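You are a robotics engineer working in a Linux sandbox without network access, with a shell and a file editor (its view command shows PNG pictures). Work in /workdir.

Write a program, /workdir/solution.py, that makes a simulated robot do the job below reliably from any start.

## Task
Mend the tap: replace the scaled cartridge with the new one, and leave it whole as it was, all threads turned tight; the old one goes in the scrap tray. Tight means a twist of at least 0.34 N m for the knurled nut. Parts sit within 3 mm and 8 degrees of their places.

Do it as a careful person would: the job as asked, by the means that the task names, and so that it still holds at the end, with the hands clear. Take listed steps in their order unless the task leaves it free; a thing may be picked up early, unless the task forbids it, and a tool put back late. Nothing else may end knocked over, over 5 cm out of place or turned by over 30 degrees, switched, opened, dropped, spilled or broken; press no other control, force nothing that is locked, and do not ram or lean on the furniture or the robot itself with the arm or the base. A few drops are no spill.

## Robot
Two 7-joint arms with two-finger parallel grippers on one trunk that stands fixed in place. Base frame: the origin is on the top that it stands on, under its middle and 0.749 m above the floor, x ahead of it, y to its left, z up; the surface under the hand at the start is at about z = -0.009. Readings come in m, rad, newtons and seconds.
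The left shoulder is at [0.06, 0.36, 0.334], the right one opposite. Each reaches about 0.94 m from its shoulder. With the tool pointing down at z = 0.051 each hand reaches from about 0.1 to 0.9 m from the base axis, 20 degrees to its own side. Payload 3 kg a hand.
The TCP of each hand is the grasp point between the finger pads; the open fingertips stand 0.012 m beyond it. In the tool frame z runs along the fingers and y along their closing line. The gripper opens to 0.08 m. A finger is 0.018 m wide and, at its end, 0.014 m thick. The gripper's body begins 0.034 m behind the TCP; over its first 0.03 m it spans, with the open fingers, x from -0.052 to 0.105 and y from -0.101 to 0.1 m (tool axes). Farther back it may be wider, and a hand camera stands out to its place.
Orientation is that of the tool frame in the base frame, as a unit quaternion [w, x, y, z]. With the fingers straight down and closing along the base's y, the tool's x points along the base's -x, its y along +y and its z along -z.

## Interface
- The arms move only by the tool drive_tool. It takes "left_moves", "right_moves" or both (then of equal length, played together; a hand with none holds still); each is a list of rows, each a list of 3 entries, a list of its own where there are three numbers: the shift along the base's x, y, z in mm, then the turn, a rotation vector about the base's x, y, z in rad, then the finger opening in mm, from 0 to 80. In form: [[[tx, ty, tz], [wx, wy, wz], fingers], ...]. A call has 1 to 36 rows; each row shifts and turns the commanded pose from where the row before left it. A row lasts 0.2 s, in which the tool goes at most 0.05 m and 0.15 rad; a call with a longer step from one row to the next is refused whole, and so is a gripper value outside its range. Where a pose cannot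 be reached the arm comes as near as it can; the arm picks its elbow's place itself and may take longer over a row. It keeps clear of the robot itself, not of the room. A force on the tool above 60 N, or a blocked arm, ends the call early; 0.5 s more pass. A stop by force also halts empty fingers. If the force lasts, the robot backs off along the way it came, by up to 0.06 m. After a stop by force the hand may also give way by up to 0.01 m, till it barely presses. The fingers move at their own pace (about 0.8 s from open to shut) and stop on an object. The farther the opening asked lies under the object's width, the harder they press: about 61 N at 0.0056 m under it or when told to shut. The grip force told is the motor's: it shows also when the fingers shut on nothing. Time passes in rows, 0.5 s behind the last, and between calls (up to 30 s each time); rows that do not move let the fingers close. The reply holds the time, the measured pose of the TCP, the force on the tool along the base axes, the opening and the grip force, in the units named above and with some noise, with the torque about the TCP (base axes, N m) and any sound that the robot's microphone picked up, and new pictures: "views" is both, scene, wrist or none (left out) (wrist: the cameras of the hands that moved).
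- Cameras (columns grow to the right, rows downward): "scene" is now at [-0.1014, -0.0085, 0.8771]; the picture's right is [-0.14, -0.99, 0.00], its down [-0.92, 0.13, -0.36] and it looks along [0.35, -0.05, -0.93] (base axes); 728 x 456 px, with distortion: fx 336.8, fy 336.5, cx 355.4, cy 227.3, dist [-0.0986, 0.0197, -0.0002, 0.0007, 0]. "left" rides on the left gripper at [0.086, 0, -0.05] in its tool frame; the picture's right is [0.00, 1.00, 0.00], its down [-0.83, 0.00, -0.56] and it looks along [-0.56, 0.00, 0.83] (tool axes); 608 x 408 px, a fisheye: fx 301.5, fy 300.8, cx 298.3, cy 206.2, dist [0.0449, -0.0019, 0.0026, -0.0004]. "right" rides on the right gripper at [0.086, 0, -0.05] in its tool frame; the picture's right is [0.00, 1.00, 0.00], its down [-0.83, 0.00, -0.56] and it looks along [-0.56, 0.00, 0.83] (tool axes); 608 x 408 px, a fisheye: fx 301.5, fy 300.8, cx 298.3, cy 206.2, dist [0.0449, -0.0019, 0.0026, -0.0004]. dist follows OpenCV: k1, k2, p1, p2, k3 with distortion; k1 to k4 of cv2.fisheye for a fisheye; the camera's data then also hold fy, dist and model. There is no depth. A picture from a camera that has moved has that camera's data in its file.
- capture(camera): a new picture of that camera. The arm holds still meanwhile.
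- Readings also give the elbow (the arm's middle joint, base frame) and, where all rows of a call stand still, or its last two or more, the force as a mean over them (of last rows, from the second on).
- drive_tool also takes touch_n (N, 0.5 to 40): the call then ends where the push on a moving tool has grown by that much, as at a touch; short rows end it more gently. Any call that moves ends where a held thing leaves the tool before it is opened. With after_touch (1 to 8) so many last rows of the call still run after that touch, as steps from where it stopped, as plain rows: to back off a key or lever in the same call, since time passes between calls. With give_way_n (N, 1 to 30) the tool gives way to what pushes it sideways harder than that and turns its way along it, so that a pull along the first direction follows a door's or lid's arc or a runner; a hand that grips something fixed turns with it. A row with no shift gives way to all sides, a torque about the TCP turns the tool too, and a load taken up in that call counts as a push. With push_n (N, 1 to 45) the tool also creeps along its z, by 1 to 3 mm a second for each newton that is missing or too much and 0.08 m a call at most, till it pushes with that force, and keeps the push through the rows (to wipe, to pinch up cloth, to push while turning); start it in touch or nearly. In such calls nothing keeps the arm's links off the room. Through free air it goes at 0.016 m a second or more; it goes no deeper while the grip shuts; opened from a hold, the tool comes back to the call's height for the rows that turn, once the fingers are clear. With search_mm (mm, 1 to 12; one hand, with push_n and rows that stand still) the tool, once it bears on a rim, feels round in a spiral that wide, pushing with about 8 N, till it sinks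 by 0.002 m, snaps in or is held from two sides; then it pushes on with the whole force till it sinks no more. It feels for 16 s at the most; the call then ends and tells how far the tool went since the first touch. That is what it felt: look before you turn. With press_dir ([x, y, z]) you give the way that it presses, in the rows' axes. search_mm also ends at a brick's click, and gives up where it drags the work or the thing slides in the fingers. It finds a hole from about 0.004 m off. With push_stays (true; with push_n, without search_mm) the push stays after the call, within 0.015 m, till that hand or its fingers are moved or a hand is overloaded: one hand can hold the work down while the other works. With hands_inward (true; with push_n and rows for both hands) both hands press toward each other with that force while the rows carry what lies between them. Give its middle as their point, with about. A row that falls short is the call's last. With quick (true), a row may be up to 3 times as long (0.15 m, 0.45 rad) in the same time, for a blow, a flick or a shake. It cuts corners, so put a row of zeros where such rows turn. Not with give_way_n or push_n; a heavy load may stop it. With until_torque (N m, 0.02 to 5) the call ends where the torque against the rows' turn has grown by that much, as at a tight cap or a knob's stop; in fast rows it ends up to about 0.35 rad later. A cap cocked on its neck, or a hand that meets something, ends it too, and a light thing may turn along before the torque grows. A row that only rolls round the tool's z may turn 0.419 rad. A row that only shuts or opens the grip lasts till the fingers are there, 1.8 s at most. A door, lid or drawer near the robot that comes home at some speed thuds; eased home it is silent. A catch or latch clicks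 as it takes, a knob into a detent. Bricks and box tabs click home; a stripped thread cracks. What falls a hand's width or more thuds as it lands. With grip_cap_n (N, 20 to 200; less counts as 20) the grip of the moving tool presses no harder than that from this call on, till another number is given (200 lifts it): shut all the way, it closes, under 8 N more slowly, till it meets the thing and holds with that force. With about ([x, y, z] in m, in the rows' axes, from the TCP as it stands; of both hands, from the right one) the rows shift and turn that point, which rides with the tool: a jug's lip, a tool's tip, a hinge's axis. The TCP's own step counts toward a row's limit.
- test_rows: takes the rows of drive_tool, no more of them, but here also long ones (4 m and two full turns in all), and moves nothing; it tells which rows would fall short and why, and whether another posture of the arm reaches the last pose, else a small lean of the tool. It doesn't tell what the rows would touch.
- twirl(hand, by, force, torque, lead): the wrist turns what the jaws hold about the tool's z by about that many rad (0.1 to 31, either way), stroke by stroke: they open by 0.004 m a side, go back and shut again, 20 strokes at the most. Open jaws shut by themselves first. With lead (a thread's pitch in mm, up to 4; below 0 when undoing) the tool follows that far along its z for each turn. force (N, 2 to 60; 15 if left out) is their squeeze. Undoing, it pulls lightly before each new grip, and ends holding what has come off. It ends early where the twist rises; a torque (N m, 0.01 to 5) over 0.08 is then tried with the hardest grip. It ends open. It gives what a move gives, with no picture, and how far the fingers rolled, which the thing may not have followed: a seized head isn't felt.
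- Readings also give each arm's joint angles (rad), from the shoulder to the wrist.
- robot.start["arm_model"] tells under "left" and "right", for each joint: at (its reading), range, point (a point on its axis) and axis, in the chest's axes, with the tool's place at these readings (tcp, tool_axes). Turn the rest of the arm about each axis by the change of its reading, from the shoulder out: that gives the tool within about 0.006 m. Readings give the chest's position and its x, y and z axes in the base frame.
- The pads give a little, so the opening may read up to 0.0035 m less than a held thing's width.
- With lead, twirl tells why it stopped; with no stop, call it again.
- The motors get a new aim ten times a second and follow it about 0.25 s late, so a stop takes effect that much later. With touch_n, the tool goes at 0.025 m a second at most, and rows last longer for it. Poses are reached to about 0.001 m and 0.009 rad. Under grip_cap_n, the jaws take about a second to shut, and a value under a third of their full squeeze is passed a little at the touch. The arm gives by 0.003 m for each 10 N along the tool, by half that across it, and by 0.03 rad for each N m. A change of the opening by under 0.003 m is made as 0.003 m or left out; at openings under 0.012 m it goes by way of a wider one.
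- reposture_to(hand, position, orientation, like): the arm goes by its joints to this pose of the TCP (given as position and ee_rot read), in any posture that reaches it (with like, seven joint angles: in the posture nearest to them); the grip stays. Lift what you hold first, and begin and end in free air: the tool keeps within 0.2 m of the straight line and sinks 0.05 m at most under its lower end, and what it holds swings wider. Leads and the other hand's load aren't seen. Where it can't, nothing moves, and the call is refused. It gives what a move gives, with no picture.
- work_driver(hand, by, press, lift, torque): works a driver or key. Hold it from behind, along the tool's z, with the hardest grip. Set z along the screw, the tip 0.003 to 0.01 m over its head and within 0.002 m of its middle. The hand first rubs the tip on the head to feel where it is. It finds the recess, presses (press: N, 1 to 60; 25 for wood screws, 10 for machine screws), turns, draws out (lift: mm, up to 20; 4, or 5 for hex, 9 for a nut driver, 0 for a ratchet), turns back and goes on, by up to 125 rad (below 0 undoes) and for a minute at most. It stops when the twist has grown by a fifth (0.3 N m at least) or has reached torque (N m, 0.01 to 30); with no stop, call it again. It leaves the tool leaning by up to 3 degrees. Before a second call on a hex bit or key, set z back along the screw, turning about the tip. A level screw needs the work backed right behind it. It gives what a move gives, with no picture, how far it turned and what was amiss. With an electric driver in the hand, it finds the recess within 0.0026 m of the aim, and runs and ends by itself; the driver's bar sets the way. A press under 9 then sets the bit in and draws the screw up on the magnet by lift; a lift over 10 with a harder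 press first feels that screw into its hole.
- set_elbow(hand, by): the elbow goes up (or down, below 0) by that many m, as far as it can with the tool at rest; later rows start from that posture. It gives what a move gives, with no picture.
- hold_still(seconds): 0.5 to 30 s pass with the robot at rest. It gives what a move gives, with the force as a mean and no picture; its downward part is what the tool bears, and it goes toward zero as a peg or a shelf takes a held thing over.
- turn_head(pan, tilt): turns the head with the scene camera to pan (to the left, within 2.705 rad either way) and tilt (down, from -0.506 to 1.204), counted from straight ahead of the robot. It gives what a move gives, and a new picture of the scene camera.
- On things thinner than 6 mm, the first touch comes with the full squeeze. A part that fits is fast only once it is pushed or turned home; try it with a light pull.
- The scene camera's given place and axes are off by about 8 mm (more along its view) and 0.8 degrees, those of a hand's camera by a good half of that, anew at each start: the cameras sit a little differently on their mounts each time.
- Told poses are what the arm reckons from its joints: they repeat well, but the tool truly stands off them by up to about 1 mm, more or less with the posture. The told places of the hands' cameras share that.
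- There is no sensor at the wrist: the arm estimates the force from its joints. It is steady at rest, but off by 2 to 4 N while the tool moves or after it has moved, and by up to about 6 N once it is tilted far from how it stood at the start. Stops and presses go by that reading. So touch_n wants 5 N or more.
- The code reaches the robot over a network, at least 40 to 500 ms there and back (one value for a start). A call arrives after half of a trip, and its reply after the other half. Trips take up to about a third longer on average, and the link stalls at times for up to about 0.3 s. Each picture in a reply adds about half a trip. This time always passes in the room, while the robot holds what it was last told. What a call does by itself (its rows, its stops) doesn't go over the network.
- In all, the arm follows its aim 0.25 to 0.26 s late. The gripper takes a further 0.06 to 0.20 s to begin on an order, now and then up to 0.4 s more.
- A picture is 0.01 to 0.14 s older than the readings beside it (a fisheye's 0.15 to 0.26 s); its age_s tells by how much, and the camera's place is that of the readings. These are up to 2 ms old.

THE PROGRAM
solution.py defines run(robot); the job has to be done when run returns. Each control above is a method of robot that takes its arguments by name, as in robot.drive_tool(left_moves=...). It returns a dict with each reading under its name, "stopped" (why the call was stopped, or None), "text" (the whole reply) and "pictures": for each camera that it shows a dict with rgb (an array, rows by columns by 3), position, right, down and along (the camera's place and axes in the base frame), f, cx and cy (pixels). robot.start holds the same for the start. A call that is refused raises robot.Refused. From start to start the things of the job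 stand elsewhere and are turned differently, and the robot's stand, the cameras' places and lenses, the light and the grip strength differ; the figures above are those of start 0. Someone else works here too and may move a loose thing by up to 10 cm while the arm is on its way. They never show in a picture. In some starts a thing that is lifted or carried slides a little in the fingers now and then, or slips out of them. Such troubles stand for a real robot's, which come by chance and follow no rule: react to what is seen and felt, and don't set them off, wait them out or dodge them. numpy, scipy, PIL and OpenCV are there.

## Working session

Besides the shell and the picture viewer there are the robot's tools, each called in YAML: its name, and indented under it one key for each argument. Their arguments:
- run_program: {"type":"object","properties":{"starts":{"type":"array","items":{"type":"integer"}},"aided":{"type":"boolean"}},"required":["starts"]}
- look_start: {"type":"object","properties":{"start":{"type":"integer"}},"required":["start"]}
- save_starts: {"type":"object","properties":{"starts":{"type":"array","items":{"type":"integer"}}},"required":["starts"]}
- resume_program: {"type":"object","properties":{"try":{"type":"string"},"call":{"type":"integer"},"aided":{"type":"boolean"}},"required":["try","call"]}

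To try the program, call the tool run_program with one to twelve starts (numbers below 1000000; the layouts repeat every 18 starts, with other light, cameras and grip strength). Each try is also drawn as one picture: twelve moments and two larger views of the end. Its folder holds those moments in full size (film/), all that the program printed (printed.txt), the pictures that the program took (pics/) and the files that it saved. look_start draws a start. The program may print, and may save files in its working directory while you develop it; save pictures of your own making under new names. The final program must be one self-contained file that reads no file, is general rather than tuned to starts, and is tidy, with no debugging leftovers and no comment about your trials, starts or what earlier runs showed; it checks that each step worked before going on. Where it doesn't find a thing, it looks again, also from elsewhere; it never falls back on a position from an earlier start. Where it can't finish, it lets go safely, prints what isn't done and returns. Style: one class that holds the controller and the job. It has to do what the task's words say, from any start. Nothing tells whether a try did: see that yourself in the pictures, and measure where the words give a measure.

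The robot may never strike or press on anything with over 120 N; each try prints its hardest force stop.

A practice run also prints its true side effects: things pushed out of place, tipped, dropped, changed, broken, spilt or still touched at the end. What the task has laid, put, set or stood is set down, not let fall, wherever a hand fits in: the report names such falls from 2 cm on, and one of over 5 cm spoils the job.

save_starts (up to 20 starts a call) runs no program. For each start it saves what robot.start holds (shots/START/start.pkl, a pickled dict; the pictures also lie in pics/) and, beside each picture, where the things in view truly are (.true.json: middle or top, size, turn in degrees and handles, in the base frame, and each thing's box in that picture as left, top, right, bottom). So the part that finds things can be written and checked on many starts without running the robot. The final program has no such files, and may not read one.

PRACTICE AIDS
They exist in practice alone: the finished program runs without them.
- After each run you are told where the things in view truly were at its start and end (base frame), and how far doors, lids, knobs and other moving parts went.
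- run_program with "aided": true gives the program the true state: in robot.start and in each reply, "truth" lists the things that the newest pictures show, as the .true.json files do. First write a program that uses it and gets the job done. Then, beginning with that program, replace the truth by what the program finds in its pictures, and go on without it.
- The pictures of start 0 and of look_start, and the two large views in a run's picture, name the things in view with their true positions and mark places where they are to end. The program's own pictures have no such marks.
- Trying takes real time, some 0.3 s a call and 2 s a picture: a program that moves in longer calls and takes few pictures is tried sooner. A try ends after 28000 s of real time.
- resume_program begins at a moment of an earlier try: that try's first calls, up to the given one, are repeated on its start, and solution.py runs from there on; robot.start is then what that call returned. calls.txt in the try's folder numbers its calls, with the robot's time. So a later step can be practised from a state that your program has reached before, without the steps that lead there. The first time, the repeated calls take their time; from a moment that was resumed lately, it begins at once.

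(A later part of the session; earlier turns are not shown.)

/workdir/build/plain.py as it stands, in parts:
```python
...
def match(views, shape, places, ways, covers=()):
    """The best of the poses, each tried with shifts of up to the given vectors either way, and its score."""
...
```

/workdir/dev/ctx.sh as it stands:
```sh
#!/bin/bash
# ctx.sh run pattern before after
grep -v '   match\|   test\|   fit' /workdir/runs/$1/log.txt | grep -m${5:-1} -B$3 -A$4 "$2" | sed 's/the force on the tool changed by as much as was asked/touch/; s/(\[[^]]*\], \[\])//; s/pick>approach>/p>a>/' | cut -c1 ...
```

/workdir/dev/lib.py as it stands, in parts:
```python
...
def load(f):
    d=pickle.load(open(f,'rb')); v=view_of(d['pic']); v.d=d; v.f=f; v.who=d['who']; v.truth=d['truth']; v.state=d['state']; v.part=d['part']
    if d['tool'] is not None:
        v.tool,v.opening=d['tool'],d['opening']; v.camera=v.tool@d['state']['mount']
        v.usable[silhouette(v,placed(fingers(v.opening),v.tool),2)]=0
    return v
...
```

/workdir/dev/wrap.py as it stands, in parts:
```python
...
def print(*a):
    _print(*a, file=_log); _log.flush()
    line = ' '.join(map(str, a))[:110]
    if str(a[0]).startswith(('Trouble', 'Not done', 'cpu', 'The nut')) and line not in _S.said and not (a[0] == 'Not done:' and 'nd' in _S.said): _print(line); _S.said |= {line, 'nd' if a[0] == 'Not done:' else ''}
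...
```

```bash
cd /workdir && for s in 0 1 2 3 4 5 6 7 9 10 11; do echo "== $s"; grep 'Trouble\|DROP\|Not done' runs/038_start$s/log.txt | cut -c1-130 | uniq -c | head -32; done
```

```text
== 0
      1 DROP ('lever', 0) 12 of 20
      1 Trouble* 70 set_down>carry_over>travel heard: thud
      1 Trouble: the lever slipped out of the fingers
      1 Trouble* 247 pick>unscrew>regrip_nut stopped in row 1 : the force on the tool passed its limit at 70 N (the readings are from afte
      1 Trouble: the old cartridge slipped out of the fingers
      1 Trouble: things stand otherwise than thought where the old cartridge was to go
      1 DROP ('new cartridge', 1) 19 of 23
      1 Trouble* 439 insert>carry_over>travel heard: thud
      1 Trouble: the new cartridge slipped out of the fingers
      1 Trouble* 486 set_down>carry_over>travel heard: thud
      1 Trouble: the new cartridge slipped out of the fingers
     10 Trouble: the fingers missed the new cartridge
      1 Not done: put the new cartridge in
      1 Not done: screw the knurled nut tight
      1 Not done: put the stop ring on
      1 Not done: press the dome cover on
      1 Not done: put the lever on
== 1
      1 DROP ('lever', 0) 15 of 17
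      1 Trouble* 76 set_down>carry_over>travel heard: thud
      1 Trouble: the lever slipped out of the fingers
      1 Trouble: the lever is not where it was let go
      1 Trouble: the lever is not where it seemed to be
      1 Trouble: the hand could not get at the lever
      1 Trouble: the lever is not where it was let go
      1 Not done: gave up lever
== 2
      1 DROP ('dome cover', 0) 6 of 19
      1 Trouble* 117 set_down>carry_over>travel heard: thud, thud
      1 Trouble: the dome cover slipped out of the fingers
      1 DROP ('stop ring', 0) 11 of 16
      1 Trouble* 225 set_down>carry_over>travel heard: thud
      1 Trouble: the stop ring slipped out of the fingers
      1 DROP ('old cartridge', 0) 0 of 14
      1 Trouble: the old cartridge slipped out of the fingers
      1 DROP ('dome cover', 1) 8 of 30
      1 Trouble* 786 insert>carry_over>travel heard: thud
      1 Trouble: the dome cover slipped out of the fingers
      1 DROP ('lever', 1) 7 of 16
      1 Trouble* 906 insert>carry_over>travel heard: thud
      1 Trouble: the lever slipped out of the fingers
== 3
      1 Trouble: the knurled nut slipped out of the fingers
      1 DROP ('knurled nut', 0) 32 of 38
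      1 Trouble* 302 set_down>carry_over>travel heard: thud
      1 Trouble: the knurled nut slipped out of the fingers
      1 DROP ('new cartridge', 1) 14 of 27
      1 Trouble* 412 insert>carry_over>travel heard: thud
      1 Trouble: the new cartridge slipped out of the fingers
      1 Trouble: the new cartridge needs another grip
      1 Trouble: the fingers missed the knurled nut
      1 Trouble: row 2 steps farther than a row can; nothing moved
      1 DROP ('dome cover', 1) 9 of 22
      1 Trouble* 887 insert>carry_over>travel heard: thud
      1 Trouble: the dome cover slipped out of the fingers
      3 Trouble: the fingers missed the dome cover
      1 Trouble: the dome cover needs another grip
      1 DROP ('lever', 1) 4 of 15
      1 Trouble* 1150 insert>carry_over>travel heard: thud
      1 Trouble: the lever slipped out of the fingers
     11 Trouble: the hand could not get at the lever
      1 Not done: put the lever on
== 4
      1 DROP ('lever', 0) 3 of 17
      1 Trouble: the lever slipped out of the fingers
      1 DROP ('dome cover', 0) 10 of 14
      1 Trouble* 141 set_down>carry_over>travel heard: thud
      1 Trouble: the dome cover slipped out of the fingers
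      1 DROP ('knurled nut', 0) 9 of 28
      1 Trouble* 323 set_down>carry_over>travel heard: thud
      1 Trouble: the knurled nut slipped out of the fingers
      1 DROP ('knurled nut', 1) 4 of 13
      1 Trouble* 482 insert>carry_over>travel heard: thud
      1 Trouble: the knurled nut slipped out of the fingers
      1 Trouble: the knurled nut does not stand on the table
      1 Trouble: the knurled nut needs another grip
      1 Trouble: the knurled nut does not stand on the table
      1 Trouble: the knurled nut needs another grip
      1 DROP ('dome cover', 1) 13 of 15
      1 Trouble* 930 insert>carry_over>travel heard: thud
      1 Trouble: the dome cover slipped out of the fingers
      2 Trouble: the dome cover is not to be seen
      1 Not done: gave up dome cover
== 5
      1 DROP ('lever', 0) 7 of 22
      1 Trouble* 69 set_down>carry_over>travel heard: thud, thud
      1 Trouble: the lever slipped out of the fingers
      2 Trouble: the hand could not get at the lever
      2 Trouble: the lever is not where it was let go
      1 Trouble: the fingers missed the lever
      1 Trouble: the hand met something on its way down to the lever
      1 Trouble: the hand could not get at the lever
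      1 Trouble: the fingers missed the lever
      3 Trouble: the hand was stopped on its way up
      1 Not done: take the lever off
      1 Not done: take the dome cover off
      1 Not done: measure the open tap
      1 Not done: take the stop ring off
      1 Not done: take the knurled nut off
      1 Not done: put the old cartridge in the scrap tray
      1 Not done: put the new cartridge in
      1 Not done: screw the knurled nut tight
      1 Not done: put the stop ring on
      1 Not done: press the dome cover on
      1 Not done: put the lever on
== 6
      1 DROP ('lever', 0) 6 of 16
      1 Trouble* 79 set_down>carry_over>travel heard: thud
      1 Trouble: the lever slipped out of the fingers
      1 Trouble: the new cartridge needs another grip
      1 DROP ('new cartridge', 1) 5 of 20
      1 Trouble: the new cartridge slipped out of the fingers
      1 DROP ('knurled nut', 1) 1 of 14
      1 Trouble: the knurled nut slipped out of the fingers
      1 Trouble: the fingers missed the stop ring
      1 DROP ('dome cover', 1) 14 of 18
      1 Trouble: the dome cover slipped out of the fingers
      1 Trouble: the hand could not get at the dome cover
      1 Trouble: the dome cover needs another grip
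== 7
      1 DROP ('dome cover', 0) 10 of 12
      1 Trouble* 112 set_down>carry_over>travel heard: thud
      1 Trouble: the dome cover slipped out of the fingers
      1 Trouble* 170 _down>leave>let_go>set_fingers stopped in row 1 : the force on the tool passed its limit at 60 N (the readings are fr
      1 Trouble: the dome cover does not stand on the table
      1 DROP ('old cartridge', 0) 3 of 14
      1 Trouble* 417 set_down>carry_over>travel heard: thud
      1 Trouble: the old cartridge slipped out of the fingers
      1 Trouble: the old cartridge does not stand on the table
      1 Trouble* 631 set_down>leave>rock_loose stopped in row 5 : the force on the tool passed its limit at 61 N (the readings are from af
      1 Trouble: the old cartridge clings to the fingers
      1 Trouble: the old cartridge does not stand on the table
      1 Trouble: the old cartridge needs another grip
      1 DROP ('new cartridge', 1) 7 of 15
      1 Trouble* 866 insert>carry_over>travel heard: thud
      1 Trouble: the new cartridge slipped out of the fingers
      1 Trouble: the new cartridge does not stand on the table
      1 Trouble: the new cartridge needs another grip
      1 DROP ('lever', 1) 3 of 14
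      1 Trouble* 1464 insert>carry_over>travel heard: thud
      1 Trouble: the lever slipped out of the fingers
      1 Trouble: the hand could not get at the lever
      2 Trouble: the lever is not where it was let go
== 9
      1 DROP ('dome cover', 0) 3 of 23
      1 Trouble* 113 set_down>carry_over>travel heard: thud
      1 Trouble: the dome cover slipped out of the fingers
      2 Trouble: the hand could not get at the dome cover
      1 Trouble: the dome cover is not where it was let go
      1 Trouble* 340 set_down>travel the right forearm leant on something, up to 7 N
      1 Trouble* 344 set_down>lower>move the right forearm leant on something, up to 4 N
      1 Trouble* 348 set_down>lower>move the right forearm leant on something, up to 5 N
      1 Trouble* 520 set_down>leave>rock_loose stopped in row 6 : the force on the tool passed its limit at 60 N (the readings are from af
      1 DROP ('old cartridge', 0) 15 of 29
      1 Trouble* 553 set_down>carry_over>travel heard: thud
      1 Trouble: the old cartridge slipped out of the fingers
      1 Trouble: the hand could not get at the old cartridge
      3 Trouble: the old cartridge does not stand on the table
      1 Trouble: the old cartridge needs another grip
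      1 Trouble: the old cartridge has turned too far in the fingers
      1 Trouble: the new cartridge slipped out of the fingers
      1 Trouble: something is in the way under the new cartridge
      1 Trouble: the new cartridge does not stand on the table
      1 Trouble: the new cartridge needs another grip
      1 DROP ('knurled nut', 1) 20 of 24
      1 Trouble: the knurled nut slipped out of the fingers
     11 Trouble: the hand could not get at the knurled nut
      1 Not done: screw the knurled nut tight
      1 Not done: put the stop ring on
      1 Not done: press the dome cover on
      1 Not done: put the lever on
== 10
      1 DROP ('old cartridge', 0) 4 of 16
      1 Trouble: the old cartridge slipped out of the fingers
      1 Trouble: the hand could not get at the old cartridge
      1 Trouble: the old cartridge needs another grip
      1 DROP ('dome cover', 1) 2 of 12
      1 Trouble: the dome cover slipped out of the fingers
      1 DROP ('lever', 1) 14 of 16
      1 Trouble: the lever slipped out of the fingers
== 11
      1 Trouble: something is in the way under the lever
      1 DROP ('old cartridge', 0) 18 of 21
      1 Trouble* 301 set_down>carry_over>travel heard: thud
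      1 Trouble: the old cartridge slipped out of the fingers
      1 Trouble: the new cartridge slipped out of the fingers
      1 DROP ('dome cover', 1) 6 of 14
      1 Trouble* 688 insert>carry_over>travel heard: thud
      1 Trouble: the dome cover slipped out of the fingers
      1 DROP ('lever', 1) 5 of 18
      1 Trouble* 781 insert>carry_over>travel heard: thud
      1 Trouble: the lever slipped out of the fingers
      1 Trouble: the lever is not where it was let go
     10 Trouble: the hand could not get at the lever
      1 Not done: put the lever on
```

```bash
cd /workdir && echo A; dev/ctx.sh 038_start0 'Trouble\* 247' 12 8; echo B; dev/ctx.sh 038_start3 'fingers missed the knurled' 14 32; echo C; dev/ctx.sh 038_start11 'in the way under' 14 10
```

```text
A
   grip force 60.9
 234.7 pick>unscrew [195.5, 38.9, 117.0] h-143.4 l0.3 F[2.7, 2.2, -3.0] Tz0.11 w46.2 
 235.5 pick>unscrew [195.5, 38.9, 117.0] h-143.5 l0.3 F[4.9, 7.3, -14.0] Tz0.12 w46.2 
 236.3 pick>unscrew [195.5, 38.9, 117.0] h-143.5 l0.3 F[2.5, 2.8, -3.2] Tz0.12 w46.2 
 239.2 pick>unscrew>regrip_nut [196.0, 38.8, 117.6] h15.7 l0.2 F[1.6, 1.2, -1.0] Tz-0.02 w57.3 
 240.0 pick>unscrew>regrip_nut>move [195.4, 40.0, 116.5] h16.2 l0.5 F[1.7, 2.0, 0.0] Tz-0.01 w57.3 
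 241.8 pick>unscrew>regrip_nut>shut_on_nut>set_fingers [195.5, 39.2, 116.6] h16.3 l0.3 F[1.6, -3.0, 1.6] Tz0.04 w46.2 
   grip force 60.6
 244.8 pick>unscrew [195.6, 39.1, 117.0] h-143.1 l0.4 F[3.4, 2.0, -1.5] Tz0.04 w45.9 
 245.6 pick>unscrew [195.6, 39.1, 117.0] h-143.3 l0.4 F[5.4, 7.1, -12.8] Tz0.02 w45.9 
 246.5 pick>unscrew [195.6, 39.1, 117.0] h-143.3 l0.4 F[3.5, 2.4, -2.4] Tz0.03 w45.9 
 247.3 pick>unscrew>regrip_nut [195.7, 39.4, 117.2] h-143.3 l0.4 F[2.4, 1.0, -1.8] Tz-0.01 w57.0 ['stopped in row 1 : the force on the tool passed its limit at 70 N (the readings are from after the st
Trouble* 247 pick>unscrew>regrip_nut stopped in row 1 : the force on the tool passed its limit at 70 N (the readings are from after the stop)
 252.9 pick>unscrew>regrip_nut>move [195.6, 38.8, 117.0] h15.6 l0.2 F[2.4, 0.5, -0.4] Tz0.01 w57.0 
 254.5 pick>unscrew>regrip_nut>shut_on_nut>set_fingers [195.5, 39.0, 116.9] h15.9 l0.1 F[2.0, 1.0, 0.1] Tz-0.02 w45.9 
   grip force 61.2
 257.5 pick>unscrew [195.5, 39.4, 118.0] h-143.4 l0.2 F[1.5, 0.1, 0.2] Tz-0.01 w45.9 
 258.4 pick>unscrew [195.6, 39.3, 118.1] h-143.6 l0.2 F[4.5, 7.0, -16.0] Tz-0.02 w45.9 
 259.2 pick>unscrew [195.6, 39.4, 118.0] h-143.6 l0.2 F[1.1, -1.0, 1.4] Tz-0.01 w45.9 
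 262.0 pick>unscrew>regrip_nut [195.5, 39.1, 117.9] h15.7 l0.2 F[0.7, 0.6, -1.5] Tz0.07 w57.7 
 262.9 pick>unscrew>regrip_nut>move [195.7, 39.0, 116.3] h16.2 l0.1 F[0.4, 0.8, -0.7] Tz0.07 w57.7 
B
 541.8 insert>leave>rise>move [267.4, 114.1, 207.2] h-14.2 l1.5 F[-0.2, -0.2, -1.4] Tz-0.23 w33.8 
 542.7 insert>leave>look [267.4, 114.0, 206.8] h-14.2 l1.5 F[-0.2, -0.1, -1.4] Tz-0.22 w33.8 
   SEE tap v[51] new cartridge 0.58 [267.7, 114.9, 122.9] l1 ('TRUE', [0.268, 0.115, 0.122], 0)
Done: put the new cartridge in
 554.9 approach>go_above>travel [524.6, -416.9, 86.7] h19.8 l0.2 F[-0.5, 0.0, 0.2] Tz-0.12 w72.0 
 555.8 approach>look [524.5, -416.5, 86.9] h19.8 l0.2 F[-0.3, 0.0, 0.2] Tz-0.14 w72.0 
   SEE ground v[52] knurled nut 0.73 [524.7, -416.3, 11.2] l0 ('TRUE', [0.524, -0.416, 0.012], 0)
 557.0 pick>move [524.6, -416.0, 79.1] h19.8 l0.2 F[-0.2, -0.4, 0.8] Tz-0.16 w72.0 
 561.6 pick>lower>move [524.5, -415.9, 23.1] h20.3 l0.4 F[-0.2, -0.8, 0.4] Tz-0.08 w72.0 
 563.1 pick>set_fingers [524.5, -415.9, 23.1] h20.1 l0.3 F[-0.2, -0.9, 0.3] Tz-0.07 w0.0 
   grip force 27.9
 563.9 pick>look [524.5, -415.9, 23.1] h20.1 l0.3 F[-0.3, -0.9, 0.3] Tz-0.08 w0.0 
 565.5 pick>set_fingers [524.4, -415.9, 23.1] h20.3 l0.3 F[-0.2, -0.8, 0.3] Tz-0.07 w71.0 
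 567.4 pick>rise>move [524.7, -415.9, 84.9] h20.1 l0.3 F[-1.0, -0.9, -0.8] Tz-0.17 w71.0 
Trouble: the fingers missed the knurled nut
 570.3 approach>go_above>travel [524.4, -416.4, 87.3] h70.2 l0.3 F[0.2, -1.4, -0.4] Tz-0.01 w71.0 
 571.2 approach>look [524.4, -416.3, 87.2] h70.2 l0.3 F[0.1, -1.5, -0.3] Tz-0.04 w71.0 
   SEE ground v[54] knurled nut -0.22 [530.0, -398.3, 11.5] l0 ('TRUE', [0.504, -0.502, 0.012], 0)
   SEE ground v[54] knurled nut 0.74 [503.9, -501.5, 11.6] l0 ('TRUE', [0.504, -0.502, 0.012], 0)
 575.8 approach>go_above>travel [504.4, -502.0, 86.6] h60.1 l0.0 F[0.4, -1.3, 0.7] Tz-0.16 w71.0 
 576.7 approach>look [504.2, -501.8, 86.8] h60.1 l0.2 F[0.3, -1.2, 0.7] Tz-0.14 w71.0 
   SEE ground v[54, 55] knurled nut 0.75 [504.1, -501.6, 11.2] l0 ('TRUE', [0.504, -0.502, 0.012], 0)
 579.0 pick>move [503.2, -501.7, 79.2] h60.1 l0.0 F[0.3, -0.4, 0.6] Tz-0.14 w71.0 
 583.4 pick>lower>move [503.8, -501.1, 24.2] h59.6 l0.1 F[-0.4, -0.7, -0.9] Tz-0.04 w71.0 
 585.6 pick>set_fingers [503.8, -501.2, 24.1] h59.6 l0.1 F[-0.6, -0.7, -0.8] Tz-0.05 w47.3 
   grip force 35.5
 586.5 pick>look [503.8, -501.2, 24.1] h59.6 l0.1 F[-0.6, -0.8, -0.8] Tz-0.04 w47.3 
 588.3 pick>take>rise>move [503.9, -501.7, 39.9] h59.6 l0.1 F[-0.1, -1.5, -2.0] Tz-0.12 w47.3 
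 589.3 lift_clear>rise>move [503.8, -501.8, 54.5] h59.7 l0.1 F[-0.4, -1.3, -2.5] Tz-0.08 w47.3 
 598.2 insert>carry_over>travel [268.0, 113.8, 224.2] h144.6 l0.4 F[0.1, 1.5, -0.9] Tz-0.09 w47.3 
 599.1 insert>carry_over>travel [267.8, 113.9, 207.0] h144.6 l0.3 F[-0.7, 0.8, -1.2] Tz0.00 w47.3 
 599.9 insert>carry_over>look [267.8, 113.8, 206.9] h144.6 l0.3 F[-0.7, 0.8, -1.3] Tz-0.02 w47.3 
   GRIP knurled nut moved [ 0.  0. -0.] turned [ 0. -0. -0.]
 601.0 insert>move [268.0, 114.9, 199.7] h145.1 l0.5 F[-0.1, 0.2, -1.1] Tz-0.17 w47.3 
 608.9 insert>lower>move [268.1, 114.7, 128.4] h145.0 l0.3 F[-0.3, 0.5, -0.6] Tz-0.04 w47.3 
 615.9 insert [268.2, 114.5, 127.0] h145.2 l0.6 F[-1.0, 1.2, -0.2] Tz-0.15 w47.3 ['the right tool went since the first touch: [0.0003, -0.0006, 0.0002]', 'stopped in row 3 : it sank and bears again, o
Trouble: row 2 steps farther than a row can; nothing moved
 620.9 approach>go_above>travel [268.2, 114.2, 188.7] h55.7 l0.2 F[-0.8, 0.0, -1.6] Tz0.03 w71.2 
 621.8 approach>look [268.2, 114.4, 189.7] h55.7 l0.1 F[-1.0, -0.3, -1.8] Tz0.00 w71.2 
   SEE tap v[58] knurled nut 0.73 [268.4, 114.2, 114.4] l0 ('TRUE', [0.269, 0.114, 0.115], 0)
 625.3 pick>move [268.5, 114.3, 181.5] h55.7 l0.1 F[-0.2, -0.2, -1.3] Tz-0.09 w71.2 
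 629.6 pick>lower>move [268.3, 115.1, 128.3] h55.7 l0.4 F[-0.6, -0.9, -0.3] Tz-0.07 w71.2 
 631.3 pick>set_fingers [268.2, 115.0, 127.8] h55.7 l0.3 F[-0.8, -1.1, -0.1] Tz-0.11 w47.3 
   grip force 35.5
 632.2 pick>look [268.2, 115.0, 127.8] h55.7 l0.4 F[-0.9, -1.1, -0.1] Tz-0.12 w47.3 
 633.8 pick>unscrew>regrip_nut [268.4, 114.8, 128.8] h10.6 l0.3 F[0.8, 0.6, -0.7] Tz0.07 w58.2 
 634.7 pick>unscrew>regrip_nut>move [268.3, 115.0, 127.4] h11.5 l0.3 F[0.9, 0.4, -0.2] Tz-0.05 w58.2 
C
  58.9 pick>lower>move [230.2, 120.7, 155.0] h93.4 l0.6 F[1.8, -0.4, 0.7] Tz0.11 w65.9 
  60.4 pick>set_fingers [230.1, 120.8, 155.4] h93.4 l0.4 F[1.0, -1.6, 0.0] Tz0.03 w42.9 
   grip force 48.2
  61.2 pick>look [230.1, 120.8, 155.4] h93.4 l0.4 F[1.0, -1.5, 0.1] Tz0.04 w42.9 
  62.9 pick>take>rise>move [229.6, 121.6, 172.0] h93.4 l0.4 F[1.2, -0.4, -0.7] Tz0.00 w41.9 
  63.9 lift_clear>rise>move [229.4, 120.2, 192.5] h93.5 l0.4 F[1.5, -1.9, -3.6] Tz0.02 w41.8 
  68.2 set_down>carry_over>travel [316.1, -63.0, 75.0] h80.0 l0.2 F[0.6, -0.2, -1.3] Tz0.17 w41.8 
  69.0 set_down>carry_over>look [316.0, -63.3, 75.2] h80.0 l0.2 F[0.6, -0.2, -1.4] Tz0.18 w41.8 
   GRIP lever moved [ 1.38 -0.06  5.35] turned [  0.09 -24.93  -0.06]
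  71.0 set_down>travel [316.5, -60.3, 68.8] h79.8 l25.1 F[-1.1, -0.1, -2.8] Tz0.07 w41.8 
  74.0 set_down>lower>move [317.0, -60.7, 33.0] h79.9 l24.9 F[-0.6, 0.3, -1.3] Tz0.14 w41.8 
  75.5 set_down>lower>move [317.2, -60.9, 28.9] h79.8 l24.8 F[-1.5, -0.7, -2.1] Tz0.22 w41.8 ['stopped in row 5 : touch']
  76.7 set_down>lower>move [317.6, -60.5, 28.9] h80.0 l24.8 F[-1.9, -0.4, -1.0] Tz0.30 w41.8 ['stopped in row 3 : touch']
  78.1 set_down>rise>move [316.5, -60.5, 68.6] h79.8 l24.8 F[-1.0, -0.2, -3.7] Tz-0.02 w41.8 
Trouble: something is in the way under the lever
  82.5 set_down>carry_over>travel [332.4, -15.6, 78.6] h20.3 l25.7 F[0.8, 0.5, -2.8] Tz0.01 w41.8 
  83.3 set_down>carry_over>look [332.1, -15.8, 78.8] h20.3 l25.7 F[0.6, 0.5, -2.8] Tz0.00 w41.8 
   GRIP lever moved [ 0.   -0.    9.86] turned [-0.  0.  0.]
  84.8 set_down>travel [336.2, -14.6, 77.4] h19.8 l25.7 F[0.2, 0.3, -3.3] Tz0.12 w41.8 
  87.8 set_down>lower>move [336.1, -14.1, 41.2] h20.3 l25.9 F[0.6, 1.2, -2.1] Tz0.10 w41.8 
  90.8 set_down>lower>move [336.4, -13.8, 28.6] h19.9 l25.7 F[0.9, -0.1, -1.7] Tz0.04 w41.8 ['stopped in row 12 : touch']
  92.0 set_down>leave>let_go>set_fingers [336.3, -14.9, 28.7] h19.9 l25.8 F[1.0, 0.2, -0.4] Tz-0.06 w66.9 
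  92.8 set_down>leave>look [336.3, -14.9, 28.7] h19.9 l25.8 F[1.0, 0.2, -0.3] Tz-0.06 w66.9 
   SEE ground v[10] lever 0.63 [330.2, -17.1, 13.8] l0 ('TRUE', [0.298, -0.028, 0.014], 0)
  96.0 set_down>leave>rise>move [336.1, -14.3, 90.3] h19.9 l25.7 F[0.8, -0.3, -1.2] Tz0.00 w66.9 
```

```bash
cd /workdir && echo D; dev/ctx.sh 038_start6 'new cartridge needs another' 26 10; echo E; dev/ctx.sh 038_start6 'missed the stop ring' 12 14; echo F; dev/ctx.sh 038_start9 'Trouble\* 340' 10 10
```

```text
D
 418.1 approach>go_above>travel [106.9, 225.3, 298.1] h153.0 l31.5 F[-0.3, -1.2, 2.2] Tz0.01 w33.7 
 421.1 approach>go_above>travel [107.4, 225.1, 126.0] h153.0 l31.5 F[-0.2, -0.5, 1.8] Tz0.04 w33.7 
 422.2 approach>look [107.5, 224.9, 126.2] h153.0 l31.4 F[-0.4, -0.6, 1.7] Tz0.03 w33.7 
   SEE ground v[38] new cartridge 0.61 [105.6, 221.1, 37.0] l0 ('TRUE', [0.105, 0.221, 0.037], 0)
 445.2 approach>go_above>travel [105.1, 221.4, 125.0] h78.2 l19.9 F[1.5, -0.4, 0.1] Tz0.09 w33.7 
 446.3 approach>look [105.3, 221.4, 125.1] h78.2 l20.1 F[1.3, -0.3, 0.1] Tz0.07 w33.7 
   SEE ground v[38, 39] new cartridge 0.66 [105.8, 221.1, 37.3] l0 ('TRUE', [0.105, 0.221, 0.037], 0)
 465.8 pick>move [105.5, 221.8, 118.3] h78.2 l20.1 F[0.5, -1.4, 0.9] Tz0.11 w33.7 
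 470.5 pick>lower>move [105.8, 221.4, 63.1] h77.7 l20.0 F[0.0, -1.1, 2.0] Tz0.10 w33.7 
 472.1 pick>set_fingers [105.7, 221.3, 62.9] h77.7 l20.0 F[0.0, -1.2, 2.0] Tz0.09 w9.7 
   grip force 34.0
 473.3 pick>look [105.7, 221.4, 62.9] h77.7 l20.0 F[0.1, -1.3, 2.0] Tz0.10 w9.7 
 475.5 pick>take>rise>move [105.3, 221.3, 79.3] h77.7 l20.0 F[-0.9, -0.3, -1.2] Tz-0.13 w9.7 
 476.9 lift_clear>rise>move [105.5, 221.3, 92.6] h77.8 l20.0 F[0.6, -1.4, -1.7] Tz-0.03 w9.7 
 488.2 set_down>carry_over>travel [412.1, -480.1, 123.1] h20.0 l20.2 F[0.5, -1.3, 0.7] Tz0.10 w9.7 
 489.4 set_down>carry_over>look [412.2, -479.9, 123.2] h20.0 l20.2 F[0.5, -1.3, 0.7] Tz0.10 w9.7 
   GRIP new cartridge moved [ 0. -0.  0.] turned [0. 0. 0.]
 491.9 set_down>travel [412.2, -480.0, 112.0] h20.0 l20.2 F[0.2, 0.2, 0.6] Tz-0.04 w9.7 
 495.2 set_down>lower>move [412.2, -480.8, 77.2] h19.9 l19.7 F[1.2, -1.0, 1.5] Tz0.06 w9.7 
 498.6 set_down>lower>move [412.5, -481.0, 62.8] h20.0 l19.7 F[0.4, 0.0, 0.5] Tz-0.02 w9.7 ['stopped in row 12 : touch']
 500.0 set_down>leave>let_go>set_fingers [412.5, -481.0, 62.8] h19.9 l19.7 F[0.7, 0.0, -0.3] Tz-0.01 w33.7 
 501.2 set_down>leave>look [412.5, -481.0, 62.8] h19.9 l19.7 F[0.6, 0.0, -0.3] Tz-0.01 w33.7 
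   SEE ground v[42] new cartridge 0.65 [411.8, -481.1, 37.2] l0 ('TRUE', [0.411, -0.481, 0.037], 0)
 504.1 set_down>leave>rise>move [412.0, -480.0, 124.4] h20.0 l20.3 F[0.7, -0.4, -1.8] Tz-0.01 w33.7 
 505.2 set_down>leave>look [412.1, -480.2, 124.3] h20.0 l20.3 F[0.6, -0.4, -1.8] Tz-0.01 w33.7 
   SEE ground v[43] new cartridge 0.64 [412.1, -480.7, 37.2] l0 ('TRUE', [0.411, -0.481, 0.037], 0)
Trouble: the new cartridge needs another grip
 511.7 straighten_arm>travel [245.1, 49.0, 379.1] h110.6 l0.5 F[0.4, -1.7, -0.5] Tz-0.04 w33.7 
 514.4 straighten_arm>align_arm [245.2, 49.3, 379.1] h110.8 l0.4 F[0.7, -0.2, 1.4] Tz0.06 w33.7 
 520.3 approach>go_above>travel [412.1, -480.0, 124.1] h110.5 l0.2 F[0.4, 0.1, 1.0] Tz0.00 w33.7 
 521.5 approach>look [413.1, -480.2, 123.9] h110.6 l0.2 F[0.2, 0.6, 0.9] Tz-0.02 w33.7 
   SEE ground v[44] new cartridge 0.62 [411.7, -481.1, 37.3] l0 ('TRUE', [0.411, -0.481, 0.037], 0)
 526.6 pick>move [410.9, -481.2, 115.1] h109.7 l0.2 F[0.1, -0.7, 1.7] Tz-0.05 w33.7 
 531.2 pick>lower>move [411.2, -480.9, 60.8] h109.7 l0.1 F[1.1, -0.6, 0.4] Tz0.15 w33.7 
 532.8 pick>set_fingers [411.2, -480.8, 60.9] h110.2 l0.1 F[0.9, -1.2, 0.2] Tz0.12 w9.7 
   grip force 33.9
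 534.0 pick>look [411.2, -480.8, 60.8] h110.2 l0.1 F[0.9, -1.1, 0.3] Tz0.12 w9.7 
E
The nut bears 0.88 N m
Done: screw the knurled nut tight
 861.1 approach>go_above>travel [426.8, -368.4, 73.6] h29.9 l0.4 F[-0.6, -0.4, 2.0] Tz-0.01 w57.0 
 862.3 approach>look [426.8, -368.3, 74.0] h30.0 l0.4 F[-0.6, -0.4, 2.1] Tz0.00 w57.0 
   SEE ground v[59] stop ring 0.76 [427.7, -367.4, 2.7] l0 ('TRUE', [0.427, -0.367, 0.003], 0)
 864.0 pick>move [427.9, -367.3, 65.9] h30.0 l0.3 F[0.1, -0.2, 1.7] Tz0.14 w57.0 
 868.6 pick>lower>move [428.0, -367.0, 12.1] h29.9 l0.3 F[-0.5, -0.7, 1.1] Tz0.00 w57.0 
 871.8 pick>set_fingers [427.8, -367.0, 12.1] h30.0 l0.2 F[-0.5, -0.8, 1.1] Tz0.01 w0.0 
   grip force 18.9
 873.0 pick>look [427.9, -367.0, 12.1] h30.0 l0.2 F[-0.5, -0.8, 1.0] Tz0.01 w0.0 
 875.0 pick>set_fingers [427.9, -367.0, 12.1] h30.0 l0.2 F[-0.6, -0.7, 1.1] Tz0.00 w56.8 
 877.2 pick>rise>move [428.1, -367.0, 73.9] h30.0 l0.2 F[-0.5, -0.7, 0.2] Tz-0.10 w56.8 
Trouble: the fingers missed the stop ring
 880.5 approach>go_above>travel [427.5, -367.7, 74.1] h80.3 l0.2 F[0.7, 1.4, 1.0] Tz-0.05 w56.8 
 881.7 approach>look [427.5, -367.6, 74.1] h80.2 l0.1 F[0.5, 1.3, 0.9] Tz-0.03 w56.8 
   SEE ground v[61] stop ring -0.16 [403.4, -390.0, 2.7] l0 ('TRUE', [0.376, -0.394, 0.003], 0)
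   SEE ground v[61] stop ring 0.77 [375.8, -393.3, 2.8] l0 ('TRUE', [0.376, -0.394, 0.003], 0)
 886.0 approach>go_above>travel [376.0, -393.8, 74.7] h80.2 l0.1 F[0.1, 0.0, 0.6] Tz0.02 w56.8 
 887.2 approach>look [375.8, -393.7, 74.7] h80.2 l0.1 F[0.0, -0.3, 0.5] Tz0.02 w56.8 
   SEE ground v[61, 62] stop ring 0.71 [375.9, -393.6, 2.6] l0 ('TRUE', [0.376, -0.394, 0.003], 0)
 888.9 pick>move [376.0, -393.6, 65.7] h80.2 l0.1 F[0.6, -0.8, 1.7] Tz0.02 w56.8 
 893.5 pick>lower>move [375.9, -393.7, 11.7] h79.7 l0.0 F[-0.3, -0.2, 1.9] Tz0.01 w56.8 
 895.7 pick>set_fingers [376.0, -393.6, 11.7] h79.7 l0.1 F[-0.3, -0.1, 2.2] Tz0.01 w31.9 
   grip force 19.8
 897.0 pick>look [376.0, -393.6, 11.7] h79.7 l0.1 F[-0.3, -0.3, 1.9] Tz0.01 w31.9 
 899.2 pick>take>rise>move [375.3, -393.6, 28.0] h79.7 l0.1 F[-0.1, 0.0, -0.9] Tz0.00 w31.9 
 900.5 lift_clear>rise>move [375.6, -393.5, 39.9] h79.7 l0.1 F[-0.1, -0.7, 0.4] Tz-0.05 w31.9 
F
 323.4 pick>set_fingers [330.8, -352.6, 26.4] h-178.5 l31.6 F[2.4, 2.2, 2.1] Tz0.21 w50.8 
   grip force 16.8
 324.2 pick>look [330.8, -352.6, 26.4] h-178.5 l31.6 F[2.5, 2.3, 2.3] Tz0.21 w50.8 
 326.0 pick>take>rise>move [331.1, -352.6, 42.7] h-178.3 l31.6 F[1.8, 2.1, 1.0] Tz-0.13 w50.8 
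 327.1 lift_clear>rise>move [331.0, -352.9, 55.5] h-178.5 l31.6 F[1.4, 2.7, 1.1] Tz-0.01 w50.8 
 335.9 set_down>carry_over>travel [427.0, -337.5, 130.8] h19.9 l57.3 F[0.9, 3.7, 2.1] Tz0.15 w50.8 
 337.4 set_down>carry_over>travel [427.0, -337.7, 86.0] h19.9 l57.5 F[1.3, 1.3, 3.3] Tz0.05 w50.8 
 338.8 set_down>carry_over>look [426.9, -337.7, 86.1] h19.9 l57.5 F[1.3, 1.4, 3.3] Tz0.05 w50.8 
   GRIP dome cover moved [-0. -0.  0.] turned [-0. -0.  0.]
 340.3 set_down>travel [427.9, -335.8, 76.2] h20.0 l57.2 F[1.1, 1.6, 1.8] Tz0.13 w50.8 ([1.292, 1.21, -1.164, 2.056, 0.616, 1.703, -0.824], ['the right forearm leant on something, up to 7 N'])
Trouble* 340 set_down>travel the right forearm leant on something, up to 7 N
 343.6 set_down>lower>move [428.0, -335.6, 39.6] h19.8 l57.1 F[1.4, 0.6, 1.3] Tz-0.10 w50.2 ['the right forearm leant on something, up to 4 N']
Trouble* 344 set_down>lower>move the right forearm leant on something, up to 4 N
 348.3 set_down>lower>move [428.0, -335.7, 14.8] h19.8 l57.4 F[1.9, 2.1, 2.2] Tz0.05 w50.2 ['the right forearm leant on something, up to 5 N', 'stopped in row 18 : touch']
Trouble* 348 set_down>lower>move the right forearm leant on something, up to 5 N
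 349.4 set_down>leave>let_go>set_fingers [428.0, -335.8, 14.8] h19.8 l57.5 F[1.9, 1.9, 2.2] Tz0.04 w77.2 
 350.2 set_down>leave>look [428.0, -335.8, 14.8] h20.0 l57.5 F[1.9, 1.8, 2.2] Tz0.05 w77.2 
   SEE ground v[32] dome cover 0.62 [423.1, -338.3, 18.9] l0 ('TRUE', [0.423, -0.338, 0.019], 0)
 352.9 set_down>leave>rise>move [428.0, -335.7, 77.2] h19.8 l57.4 F[2.4, 2.4, 2.6] Tz-0.13 w77.2 
 353.8 set_down>leave>look [428.1, -335.6, 76.9] h19.8 l57.5 F[2.5, 2.4, 2.6] Tz-0.12 w77.2 
   SEE ground v[33] dome cover 0.56 [423.1, -337.8, 18.7] l0 ('TRUE', [0.423, -0.338, 0.019], 0)
```

```bash
cd /workdir && grep -n -i -B2 -A1 'refus' runs/038_start3/calls.txt | cut -c1-700 | head; grep -l 'steps farther' runs/*/log.txt; awk '$0~/61[0-9]\./' runs/038_start3/calls.txt | cut -c1-400 | head
```

```text
runs/038_start3/log.txt
290 615.9 s drive_tool
291 616.4 s test_rows
```

```bash
cd /workdir && grep -H 'Trouble\*.*passed its limit' runs/0{2[5-9],3[0-8]}_*/log.txt | sed 's/log.txt:Trouble\*//; s/the force on the tool passed its limit//; s/(the read.*//' 
```

```text
runs/035_start19/ 738 insert stopped in row 3 :  at 60 N 
runs/035_start21/ 325 set_down>lower>move stopped in row 13 :  at 60 N 
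runs/035_start21/ 648 insert>press_dome stopped in row 6 :  at 60 N 
runs/035_start32/ 301 set_down>lower>move stopped in row 12 :  at 60 N 
runs/035_start35/ 606 insert>press_dome stopped in row 2 :  at 60 N 
runs/037_start3/ 602 pull_free>move stopped in row 7 :  at 68 N 
runs/037_start3/ 662 pull_free>move stopped in row 8 :  at 60 N 
runs/037_start3/ 686 pull_free>move stopped in row 8 :  at 60 N 
runs/037_start4/ 82 pull_free>travel stopped in row 13 :  at 73 N 
runs/037_start4/ 96 pull_free>travel stopped in row 13 :  at 68 N 
runs/037_start4/ 110 pull_free>travel stopped in row 13 :  at 75 N 
runs/037_start4/ 205 pull_free>travel stopped in row 20 :  at 110 N 
runs/037_start4/ 219 pull_free>travel stopped in row 17 :  at 77 N 
runs/037_start5/ 96 pull_free>move stopped in row 12 :  at 62 N 
runs/037_start7/ 456 pull_free>move stopped in row 7 :  at 60 N 
runs/038_start0/ 247 pick>unscrew>regrip_nut stopped in row 1 :  at 70 N 
runs/038_start7/ 170 _down>leave>let_go>set_fingers stopped in row 1 :  at 60 N 
runs/038_start7/ 631 set_down>leave>rock_loose stopped in row 5 :  at 61 N 
runs/038_start9/ 520 set_down>leave>rock_loose stopped in row 6 :  at 60 N 
```

```bash
cd /workdir && dev/ctx.sh 035_start21 'Trouble\* 325' 6 4;  dev/ctx.sh 035_start32 'Trouble\* 301' 5 3; dev/ctx.sh 035_start35 'Trouble\* 606' 8 3; sed -n 1,12p runs/035_start21/calls.txt; python3 - <<'E'
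import pickle
d=pickle.load(open('/workdir/shots/0/start.pkl','rb')); print(d.keys()); print(d['text'][:1500]); print(d['arm_model']['right'])
E
```

```text
 315.2 set_down>carry_over>travel [168.9, -159.3, 131.4] h-160.1 l19.6 F[-3.2, 3.9, 0.2] Tz0.07 w9.9 
 316.1 set_down>carry_over>look [169.0, -159.2, 131.2] h-160.1 l19.6 F[-3.3, 4.0, -0.2] Tz0.10 w9.9 
   GRIP old cartridge moved [ 0. -0.  0.] turned [0. 0. 0.]
 318.5 set_down>travel [170.0, -159.1, 121.7] h-159.6 l19.6 F[-2.6, 2.3, -0.1] Tz0.06 w9.9 
 321.8 set_down>lower>move [169.9, -158.9, 84.6] h-159.6 l19.6 F[-2.7, 2.7, 0.2] Tz0.08 w9.9 
 324.9 set_down>lower>move [171.0, -158.0, 69.4] h-160.0 l19.8 F[-3.0, 1.9, 0.2] Tz0.01 w9.9 ['stopped in row 13 : the force on the tool passed its limit at 60 N (the readings are from after the stop)
Trouble* 325 set_down>lower>move stopped in row 13 : the force on the tool passed its limit at 60 N (the readings are from after the stop)
 326.0 set_down>leave>let_go>set_fingers [171.0, -158.0, 69.4] h-159.9 l19.8 F[-2.7, 1.7, -0.4] Tz0.01 w34.0 
 326.8 set_down>leave>look [171.1, -157.9, 69.4] h-159.9 l19.8 F[-2.6, 1.8, -0.3] Tz0.02 w34.0 
 329.4 set_down>leave>rise>move [170.5, -158.5, 131.1] h-159.9 l19.7 F[-1.4, 1.6, -1.1] Tz-0.04 w34.0 
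 330.2 set_down>leave>look [170.5, -158.5, 131.0] h-159.9 l19.8 F[-1.5, 1.5, -0.9] Tz-0.04 w34.0 
 292.7 set_down>carry_over>look [295.5, -188.6, 133.5] h60.3 l1.1 F[0.1, 0.7, -1.3] Tz0.11 w10.7 
   GRIP old cartridge moved [ 0. -0.  0.] turned [-0. -0.  0.]
 295.2 set_down>travel [296.3, -188.5, 122.8] h59.8 l1.1 F[-0.7, 0.7, -1.2] Tz0.17 w10.7 
 298.3 set_down>lower>move [296.4, -188.2, 87.1] h59.8 l1.0 F[-1.5, 0.9, -0.5] Tz0.14 w10.7 
 301.3 set_down>lower>move [296.2, -188.0, 72.2] h59.8 l1.0 F[-0.4, 0.4, -1.3] Tz0.13 w10.7 ['stopped in row 12 : the force on the tool passed its limit at 60 N (the readings are from after the stop)'
Trouble* 301 set_down>lower>move stopped in row 12 : the force on the tool passed its limit at 60 N (the readings are from after the stop)
 302.8 set_down>leave>let_go>set_fingers [296.2, -188.0, 72.2] h59.8 l1.1 F[-0.7, -0.1, -0.5] Tz0.02 w34.8 
 303.7 set_down>leave>look [296.2, -188.0, 72.2] h59.8 l1.1 F[-0.6, -0.2, -0.4] Tz0.03 w34.8 
 306.1 set_down>leave>rise>move [296.2, -188.2, 133.9] h59.8 l0.9 F[-1.0, 1.2, -0.4] Tz-0.14 w34.8 
 589.9 insert>leave>let_go>set_fingers [236.4, -32.5, 128.7] h81.0 l0.7 F[-1.1, -2.6, -1.5] Tz-0.03 w76.6 
 590.7 insert>leave>look [236.4, -32.5, 128.8] h81.0 l0.7 F[-1.1, -2.5, -1.5] Tz-0.03 w76.6 
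 592.8 insert>leave>rise>move [236.1, -32.9, 190.4] h81.1 l0.7 F[-0.5, -1.6, -2.2] Tz-0.17 w76.6 
 593.6 insert>leave>look [236.1, -33.0, 190.1] h81.1 l0.7 F[-0.5, -1.6, -2.3] Tz-0.17 w76.6 
 597.9 insert>press_dome>set_fingers [236.2, -33.1, 189.9] h81.1 l0.7 F[-0.5, -1.6, -2.3] Tz-0.16 w25.7 
 602.6 insert>press_dome>lower>move [236.8, -30.8, 153.8] h81.1 l0.0 F[-1.8, -4.2, -0.3] Tz0.02 w25.7 ['stopped in row 20 : touch']
 604.9 insert>press_dome [237.0, -30.0, 153.0] h81.1 l0.2 F[-2.7, -8.3, 24.0] Tz0.07 w25.7 
 605.9 insert>press_dome [236.9, -29.6, 152.3] h81.1 l0.2 F[-0.3, -3.5, -0.2] Tz0.10 w25.7 ['heard: snap', 'stopped in row 2 : the force on the tool passed its limit at 60 N (the readings are from aft
Trouble* 606 insert>press_dome stopped in row 2 : the force on the tool passed its limit at 60 N (the readings are from after the stop)
 607.5 insert>press_dome>rise>move [237.1, -30.6, 202.2] h81.0 l0.2 F[0.0, -0.9, -1.2] Tz-0.15 w25.7 
Done: press the dome cover on
 610.6 p>a>go_above>travel [253.0, 111.5, 77.6] h119.1 l0.3 F[-0.8, -2.1, -1.5] Tz-0.06 w67.2 
1 5.6 s drive_tool
2 7.7 s reposture_to
3 8.6 s drive_tool
4 8.9 s capture
5 14.9 s test_rows
6 17.6 s drive_tool
7 18.4 s drive_tool
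8 28.3 s test_rows
9 30.3 s drive_tool
10 31.2 s drive_tool
11 32.0 s test_rows
12 34.6 s drive_tool
dict_keys(['stopped', 'text', 'clock', 'left_position', 'left_ee_rot', 'left_force', 'left_wrist_torque', 'left_gripper_width', 'left_gripper_force', 'left_joint angles', 'left_elbow', 'right_position', 'right_ee_rot', 'right_force', 'right_wrist_torque', 'right_gripper_width', 'right_gripper_force', 'right_joint angles', 'right_elbow', 'chest position', 'chest axes', 'head pan, tilt', 'pictures', 'arm_model'])
clock: 0.0
left_position: [0.5119, 0.2915, 0.3969]
left_ee_rot: [0.0, 0.0, 1.0, 0.0]
left_force: [0.1, 0.0, 0.1]
left_wrist_torque: [0.0, 0.0, -0.01]
left_gripper_width: 0.0799
left_gripper_force: 0.0
left_joint angles: [0.136, -0.316, 0.014, 2.243, 0.003, 1.215, 0.147]
left_elbow: [0.04, 0.362, 0.6601]
right_position: [0.5418, -0.1356, 0.3463]
right_ee_rot: [0.0, 0.0, 1.0, 0.0]
right_force: [0.0, -0.1, 0.0]
right_wrist_torque: [0.01, 0.0, 0.0]
right_gripper_width: 0.0799
right_gripper_force: 0.1
right_joint angles: [0.346, -0.059, 0.089, 2.101, 0.005, 1.1, 0.431]
right_elbow: [0.1169, -0.332, 0.654]
chest position: [-0.0001, 0.0, 0.334]
chest axes: [[1.0, 0.0, 0.0], [0.0, 1.0, 0.0], [0.0, 0.0, 1.0]]
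head pan, tilt: [-0.143, 1.206]
{'at': [0.34592, -0.05882, 0.08849, 2.10103, 0.00576, 1.09903, 0.43127], 'range': [[-2.86234, 2.86234], [-1.72788, 1.72788], [-2.86234, 2.86234], [0.10472, 3.03687], [-2.86234, 2.86234], [-0.57596, 3.12414], [-3.64774, 2.07694]], 'point': [[0.06, -0.36, 0.0], [0.06, -0.36, 0.0], [0.0425, -0.3663, 0.3155], [0.1172, -0.3316, 0.3203], [0.4618, -0.1724, 0.2193], [0.4618, -0.1724, 0.2193], [0.5417, -0.1356, 0.1123]], 'axis': [[0.0, 0.0, 1.0], [-0.3391, 0.9408, 0.0], [-0.0553, -0.0199, 0.9983], [-0.4208, 0.9071, -0.0052], [0.8091, 0.3727, -0.4544], [-0.4185, 0.9082, -0.0001], [0.0002, -0.0001, -1.0]], 'slides': [False, False, False, False, False, False, False], 'tcp': [0.5417, -0.1356, 0.0123], 'tool_axes': [[-1.0, -0.0005, -0.0002], [-0.0005, 1.0, -0.0001], [0.0002, -0.0001, -1.0]]}
```

```bash
cd /workdir && cat > dev/slips.py <<'E'
import glob,re,sys
for f in sorted(glob.glob('/workdir/runs/%s/log.txt'%sys.argv[1])):
    L=[l.rstrip() for l in open(f) if not l.startswith(('   match','   test','   fit'))]
    for i,l in enumerate(L):
        if 'slipped out' in l and l.startswith('Trouble:') and not any(x.startswith('DROP') for x in L[i-6:i]):
            k=max(j for j in range(i) if 'pick>set_fingers' in L[j] or 'pick>unscrew' in L[j] or j==0)
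            prev=[x for x in L[k:i] if re.match(r' *\d+\.\d ',x) and 'let_go' not in x]
            nxt=next((x for x in L[i:] if 'SEE' in x),'')
            print(f.split('/')[-2], l[13:-27], '|', prev[0][:60], '|', re.sub(r'F\[.*?\] Tz\S+|\(\[.*?\],','',prev[-1])[:170], '|', nxt[nxt.find('(\'TRUE'):])
E
python3 dev/slips.py '0[23]*' | cut -c1-330
```

```text
024_start0 dome cover |   89.8 pick>set_fingers [195.7, 39.3, 116.7] h95.9 l0.1 F[1. |   99.4 set_down>carry_over>travel [524.8, -199.5, 260.4] h79.8 l0.5  w39.6  ['heard: thud', 'stopped in row 22 : the held thing left the tool']) | 
035_start19 stop ring |  159.2 pick>set_fingers [268.6, 82.9, 126.1] h100.2 l0.1 F[0 |  162.6 pick>take>rise>move [269.0, 82.2, 141.5] h100.3 l0.0  w25.5 ['stopped in row 5 : the held thing left the tool'] | 
035_start19 stop ring |  176.4 pick>set_fingers [268.0, 83.3, 126.5] h140.7 l0.3 F[- |  180.5 lift_clear>rise>move [267.6, 83.6, 159.4] h140.7 l0.2  w19.4 ['stopped in row 2 : the held thing left the tool'] | 
035_start23 new cartridge |  345.0 pick>set_fingers [242.1, 225.4, 63.8] h21.6 l20.0 F[- |  350.9 set_down>carry_over>travel [241.3, 225.2, 194.7] h21.5 l20.2  w0.0  ['stopped in row 5 : the held thing left the tool']) | 
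035_start32 knurled nut |  366.0 pick>set_fingers [396.4, 224.9, 33.3] h120.2 l0.2 F[- |  371.9 insert>carry_over>travel [396.7, 224.6, 199.4] h120.3 l0.1  w0.0  ['heard: thud', 'stopped in row 6 : the held thing left the tool']) | 
036_start3 old cartridge |  337.7 pick>set_fingers [159.0, -151.5, 68.4] h45.7 l19.9 F[ |  342.2 set_down>carry_over>travel [159.2, -151.2, 98.1] h45.7 l19.9  w0.0  ['stopped in row 1 : the held thing left the tool']) | 
036_start4 knurled nut |  245.6 pick>unscrew [249.7, 151.1, 126.8] h-144.8 l0.2 F[0.4 |  248.5 lift_clear>rise>move [249.9, 151.5, 188.4] h-145.0 l0.6  w20.2 ['stopped in row 4 : the held thing left the tool'] | 
036_start5 lever |   59.8 pick>set_fingers [253.2, 93.2, 160.8] h92.6 l0.2 F[0. |   70.5 set_down>travel [333.5, 240.8, 63.7] h-179.8 l3.9  w8.5  ['stopped in row 2 : the held thing left the tool']) | 
036_start5 knurled nut |  266.2 pick>unscrew [252.9, 93.2, 135.5] h-147.4 l0.3 F[0.7, |  270.6 set_down>carry_over>travel [252.1, 93.0, 211.9] h-147.5 l0.1  w0.0  ['stopped in row 1 : the held thing left the tool']) | 
036_start9 old cartridge |  377.8 pick>set_fingers [176.5, -29.5, 10.8] h40.5 l0.2 F[-0 |  390.2 set_down>lower>move [184.0, -40.6, 41.3] h80.3 l0.0  w0.0 ['stopped in row 7 : the held thing left the tool'] | 
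036_start9 old cartridge |  589.9 pick>set_fingers [506.8, -478.8, 61.2] h103.1 l20.0 F |  727.9 withdraw>set_down>carry_over>travel [475.8, -243.5, 254.4] h18.2 l19.9  w0.0  ['heard: thud', 'stopped in row 18 : the held thing left the tool']) | 
037_start2 new cartridge |  680.5 pick>set_fingers [249.3, 231.7, 62.6] h141.9 l0.2 F[0 |  685.8 insert>carry_over>travel [248.9, 231.6, 92.4] h141.9 l0.2  w0.0  ['stopped in row 1 : the held thing left the tool']) | 
037_start2 lever | 1405.8 pick>set_fingers [378.4, -173.0, 12.6] h61.2 l0.2 F[- | 1411.4 insert>carry_over>travel [378.3, -173.6, 42.6] h61.1 l0.0  w0.0  ['stopped in row 1 : the held thing left the tool']) | 
037_start5 knurled nut |  631.9 pick>set_fingers [428.6, -337.0, 23.5] h-20.1 l43.1 F |  638.9 set_down>carry_over>travel [428.4, -335.7, 132.8] h35.2 l42.8  w0.0  ['heard: thud', 'hardest press of base, trunk or arm so far: 68 N', 'stopped in row 12 : the h | 
038_start0 old cartridge |  335.9 pick>set_fingers [195.9, 38.7, 137.2] h95.1 l11.9 F[- |  339.6 lift_clear>rise>move [195.6, 38.8, 176.5] h95.0 l11.9  w0.0 ['stopped in row 2 : the held thing left the tool'] | ('TRUE', [0.196, 0.039, 0.111], 0)
038_start0 new cartridge |  474.7 pick>set_fingers [168.7, 217.5, 8.0] h114.0 l0.1 F[0. |  486.2 set_down>carry_over>travel [396.3, -528.8, 166.2] h-20.0 l60.1  w0.0  ['heard: thud', 'stopped in row 34 : the held thing left the tool']) | ('TRUE', [0.469, -0.429, 0.008], 90)
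038_start11 new cartridge |  388.9 pick>set_fingers [317.8, 234.1, 59.8] h98.5 l0.2 F[1. |  392.3 lift_clear>rise>move [318.0, 233.5, 89.9] h98.5 l0.2  w2.9 | ('TRUE', [0.323, 0.243, 0.036], 0)
038_start3 knurled nut |  263.1 pick>unscrew [268.5, 114.4, 132.1] h-148.0 l0.1 F[0.9 |  264.8 pick>take>rise>move [268.3, 114.6, 148.1] h-148.0 l0.1  w33.8 ['stopped in row 5 : the held thing left the tool'] | ('TRUE', [0.269, 0.115, 0.115], 0)
038_start9 new cartridge | 1043.8 pick>set_fingers [270.3, 258.4, 59.6] h138.7 l0.1 F[1 | 1049.2 insert>carry_over>travel [270.2, 257.9, 196.2] h138.7 l0.2  w0.0  ['stopped in row 6 : the held thing left the tool']) | ('TRUE', [0.181, 0.309, 0.013], 90)
```

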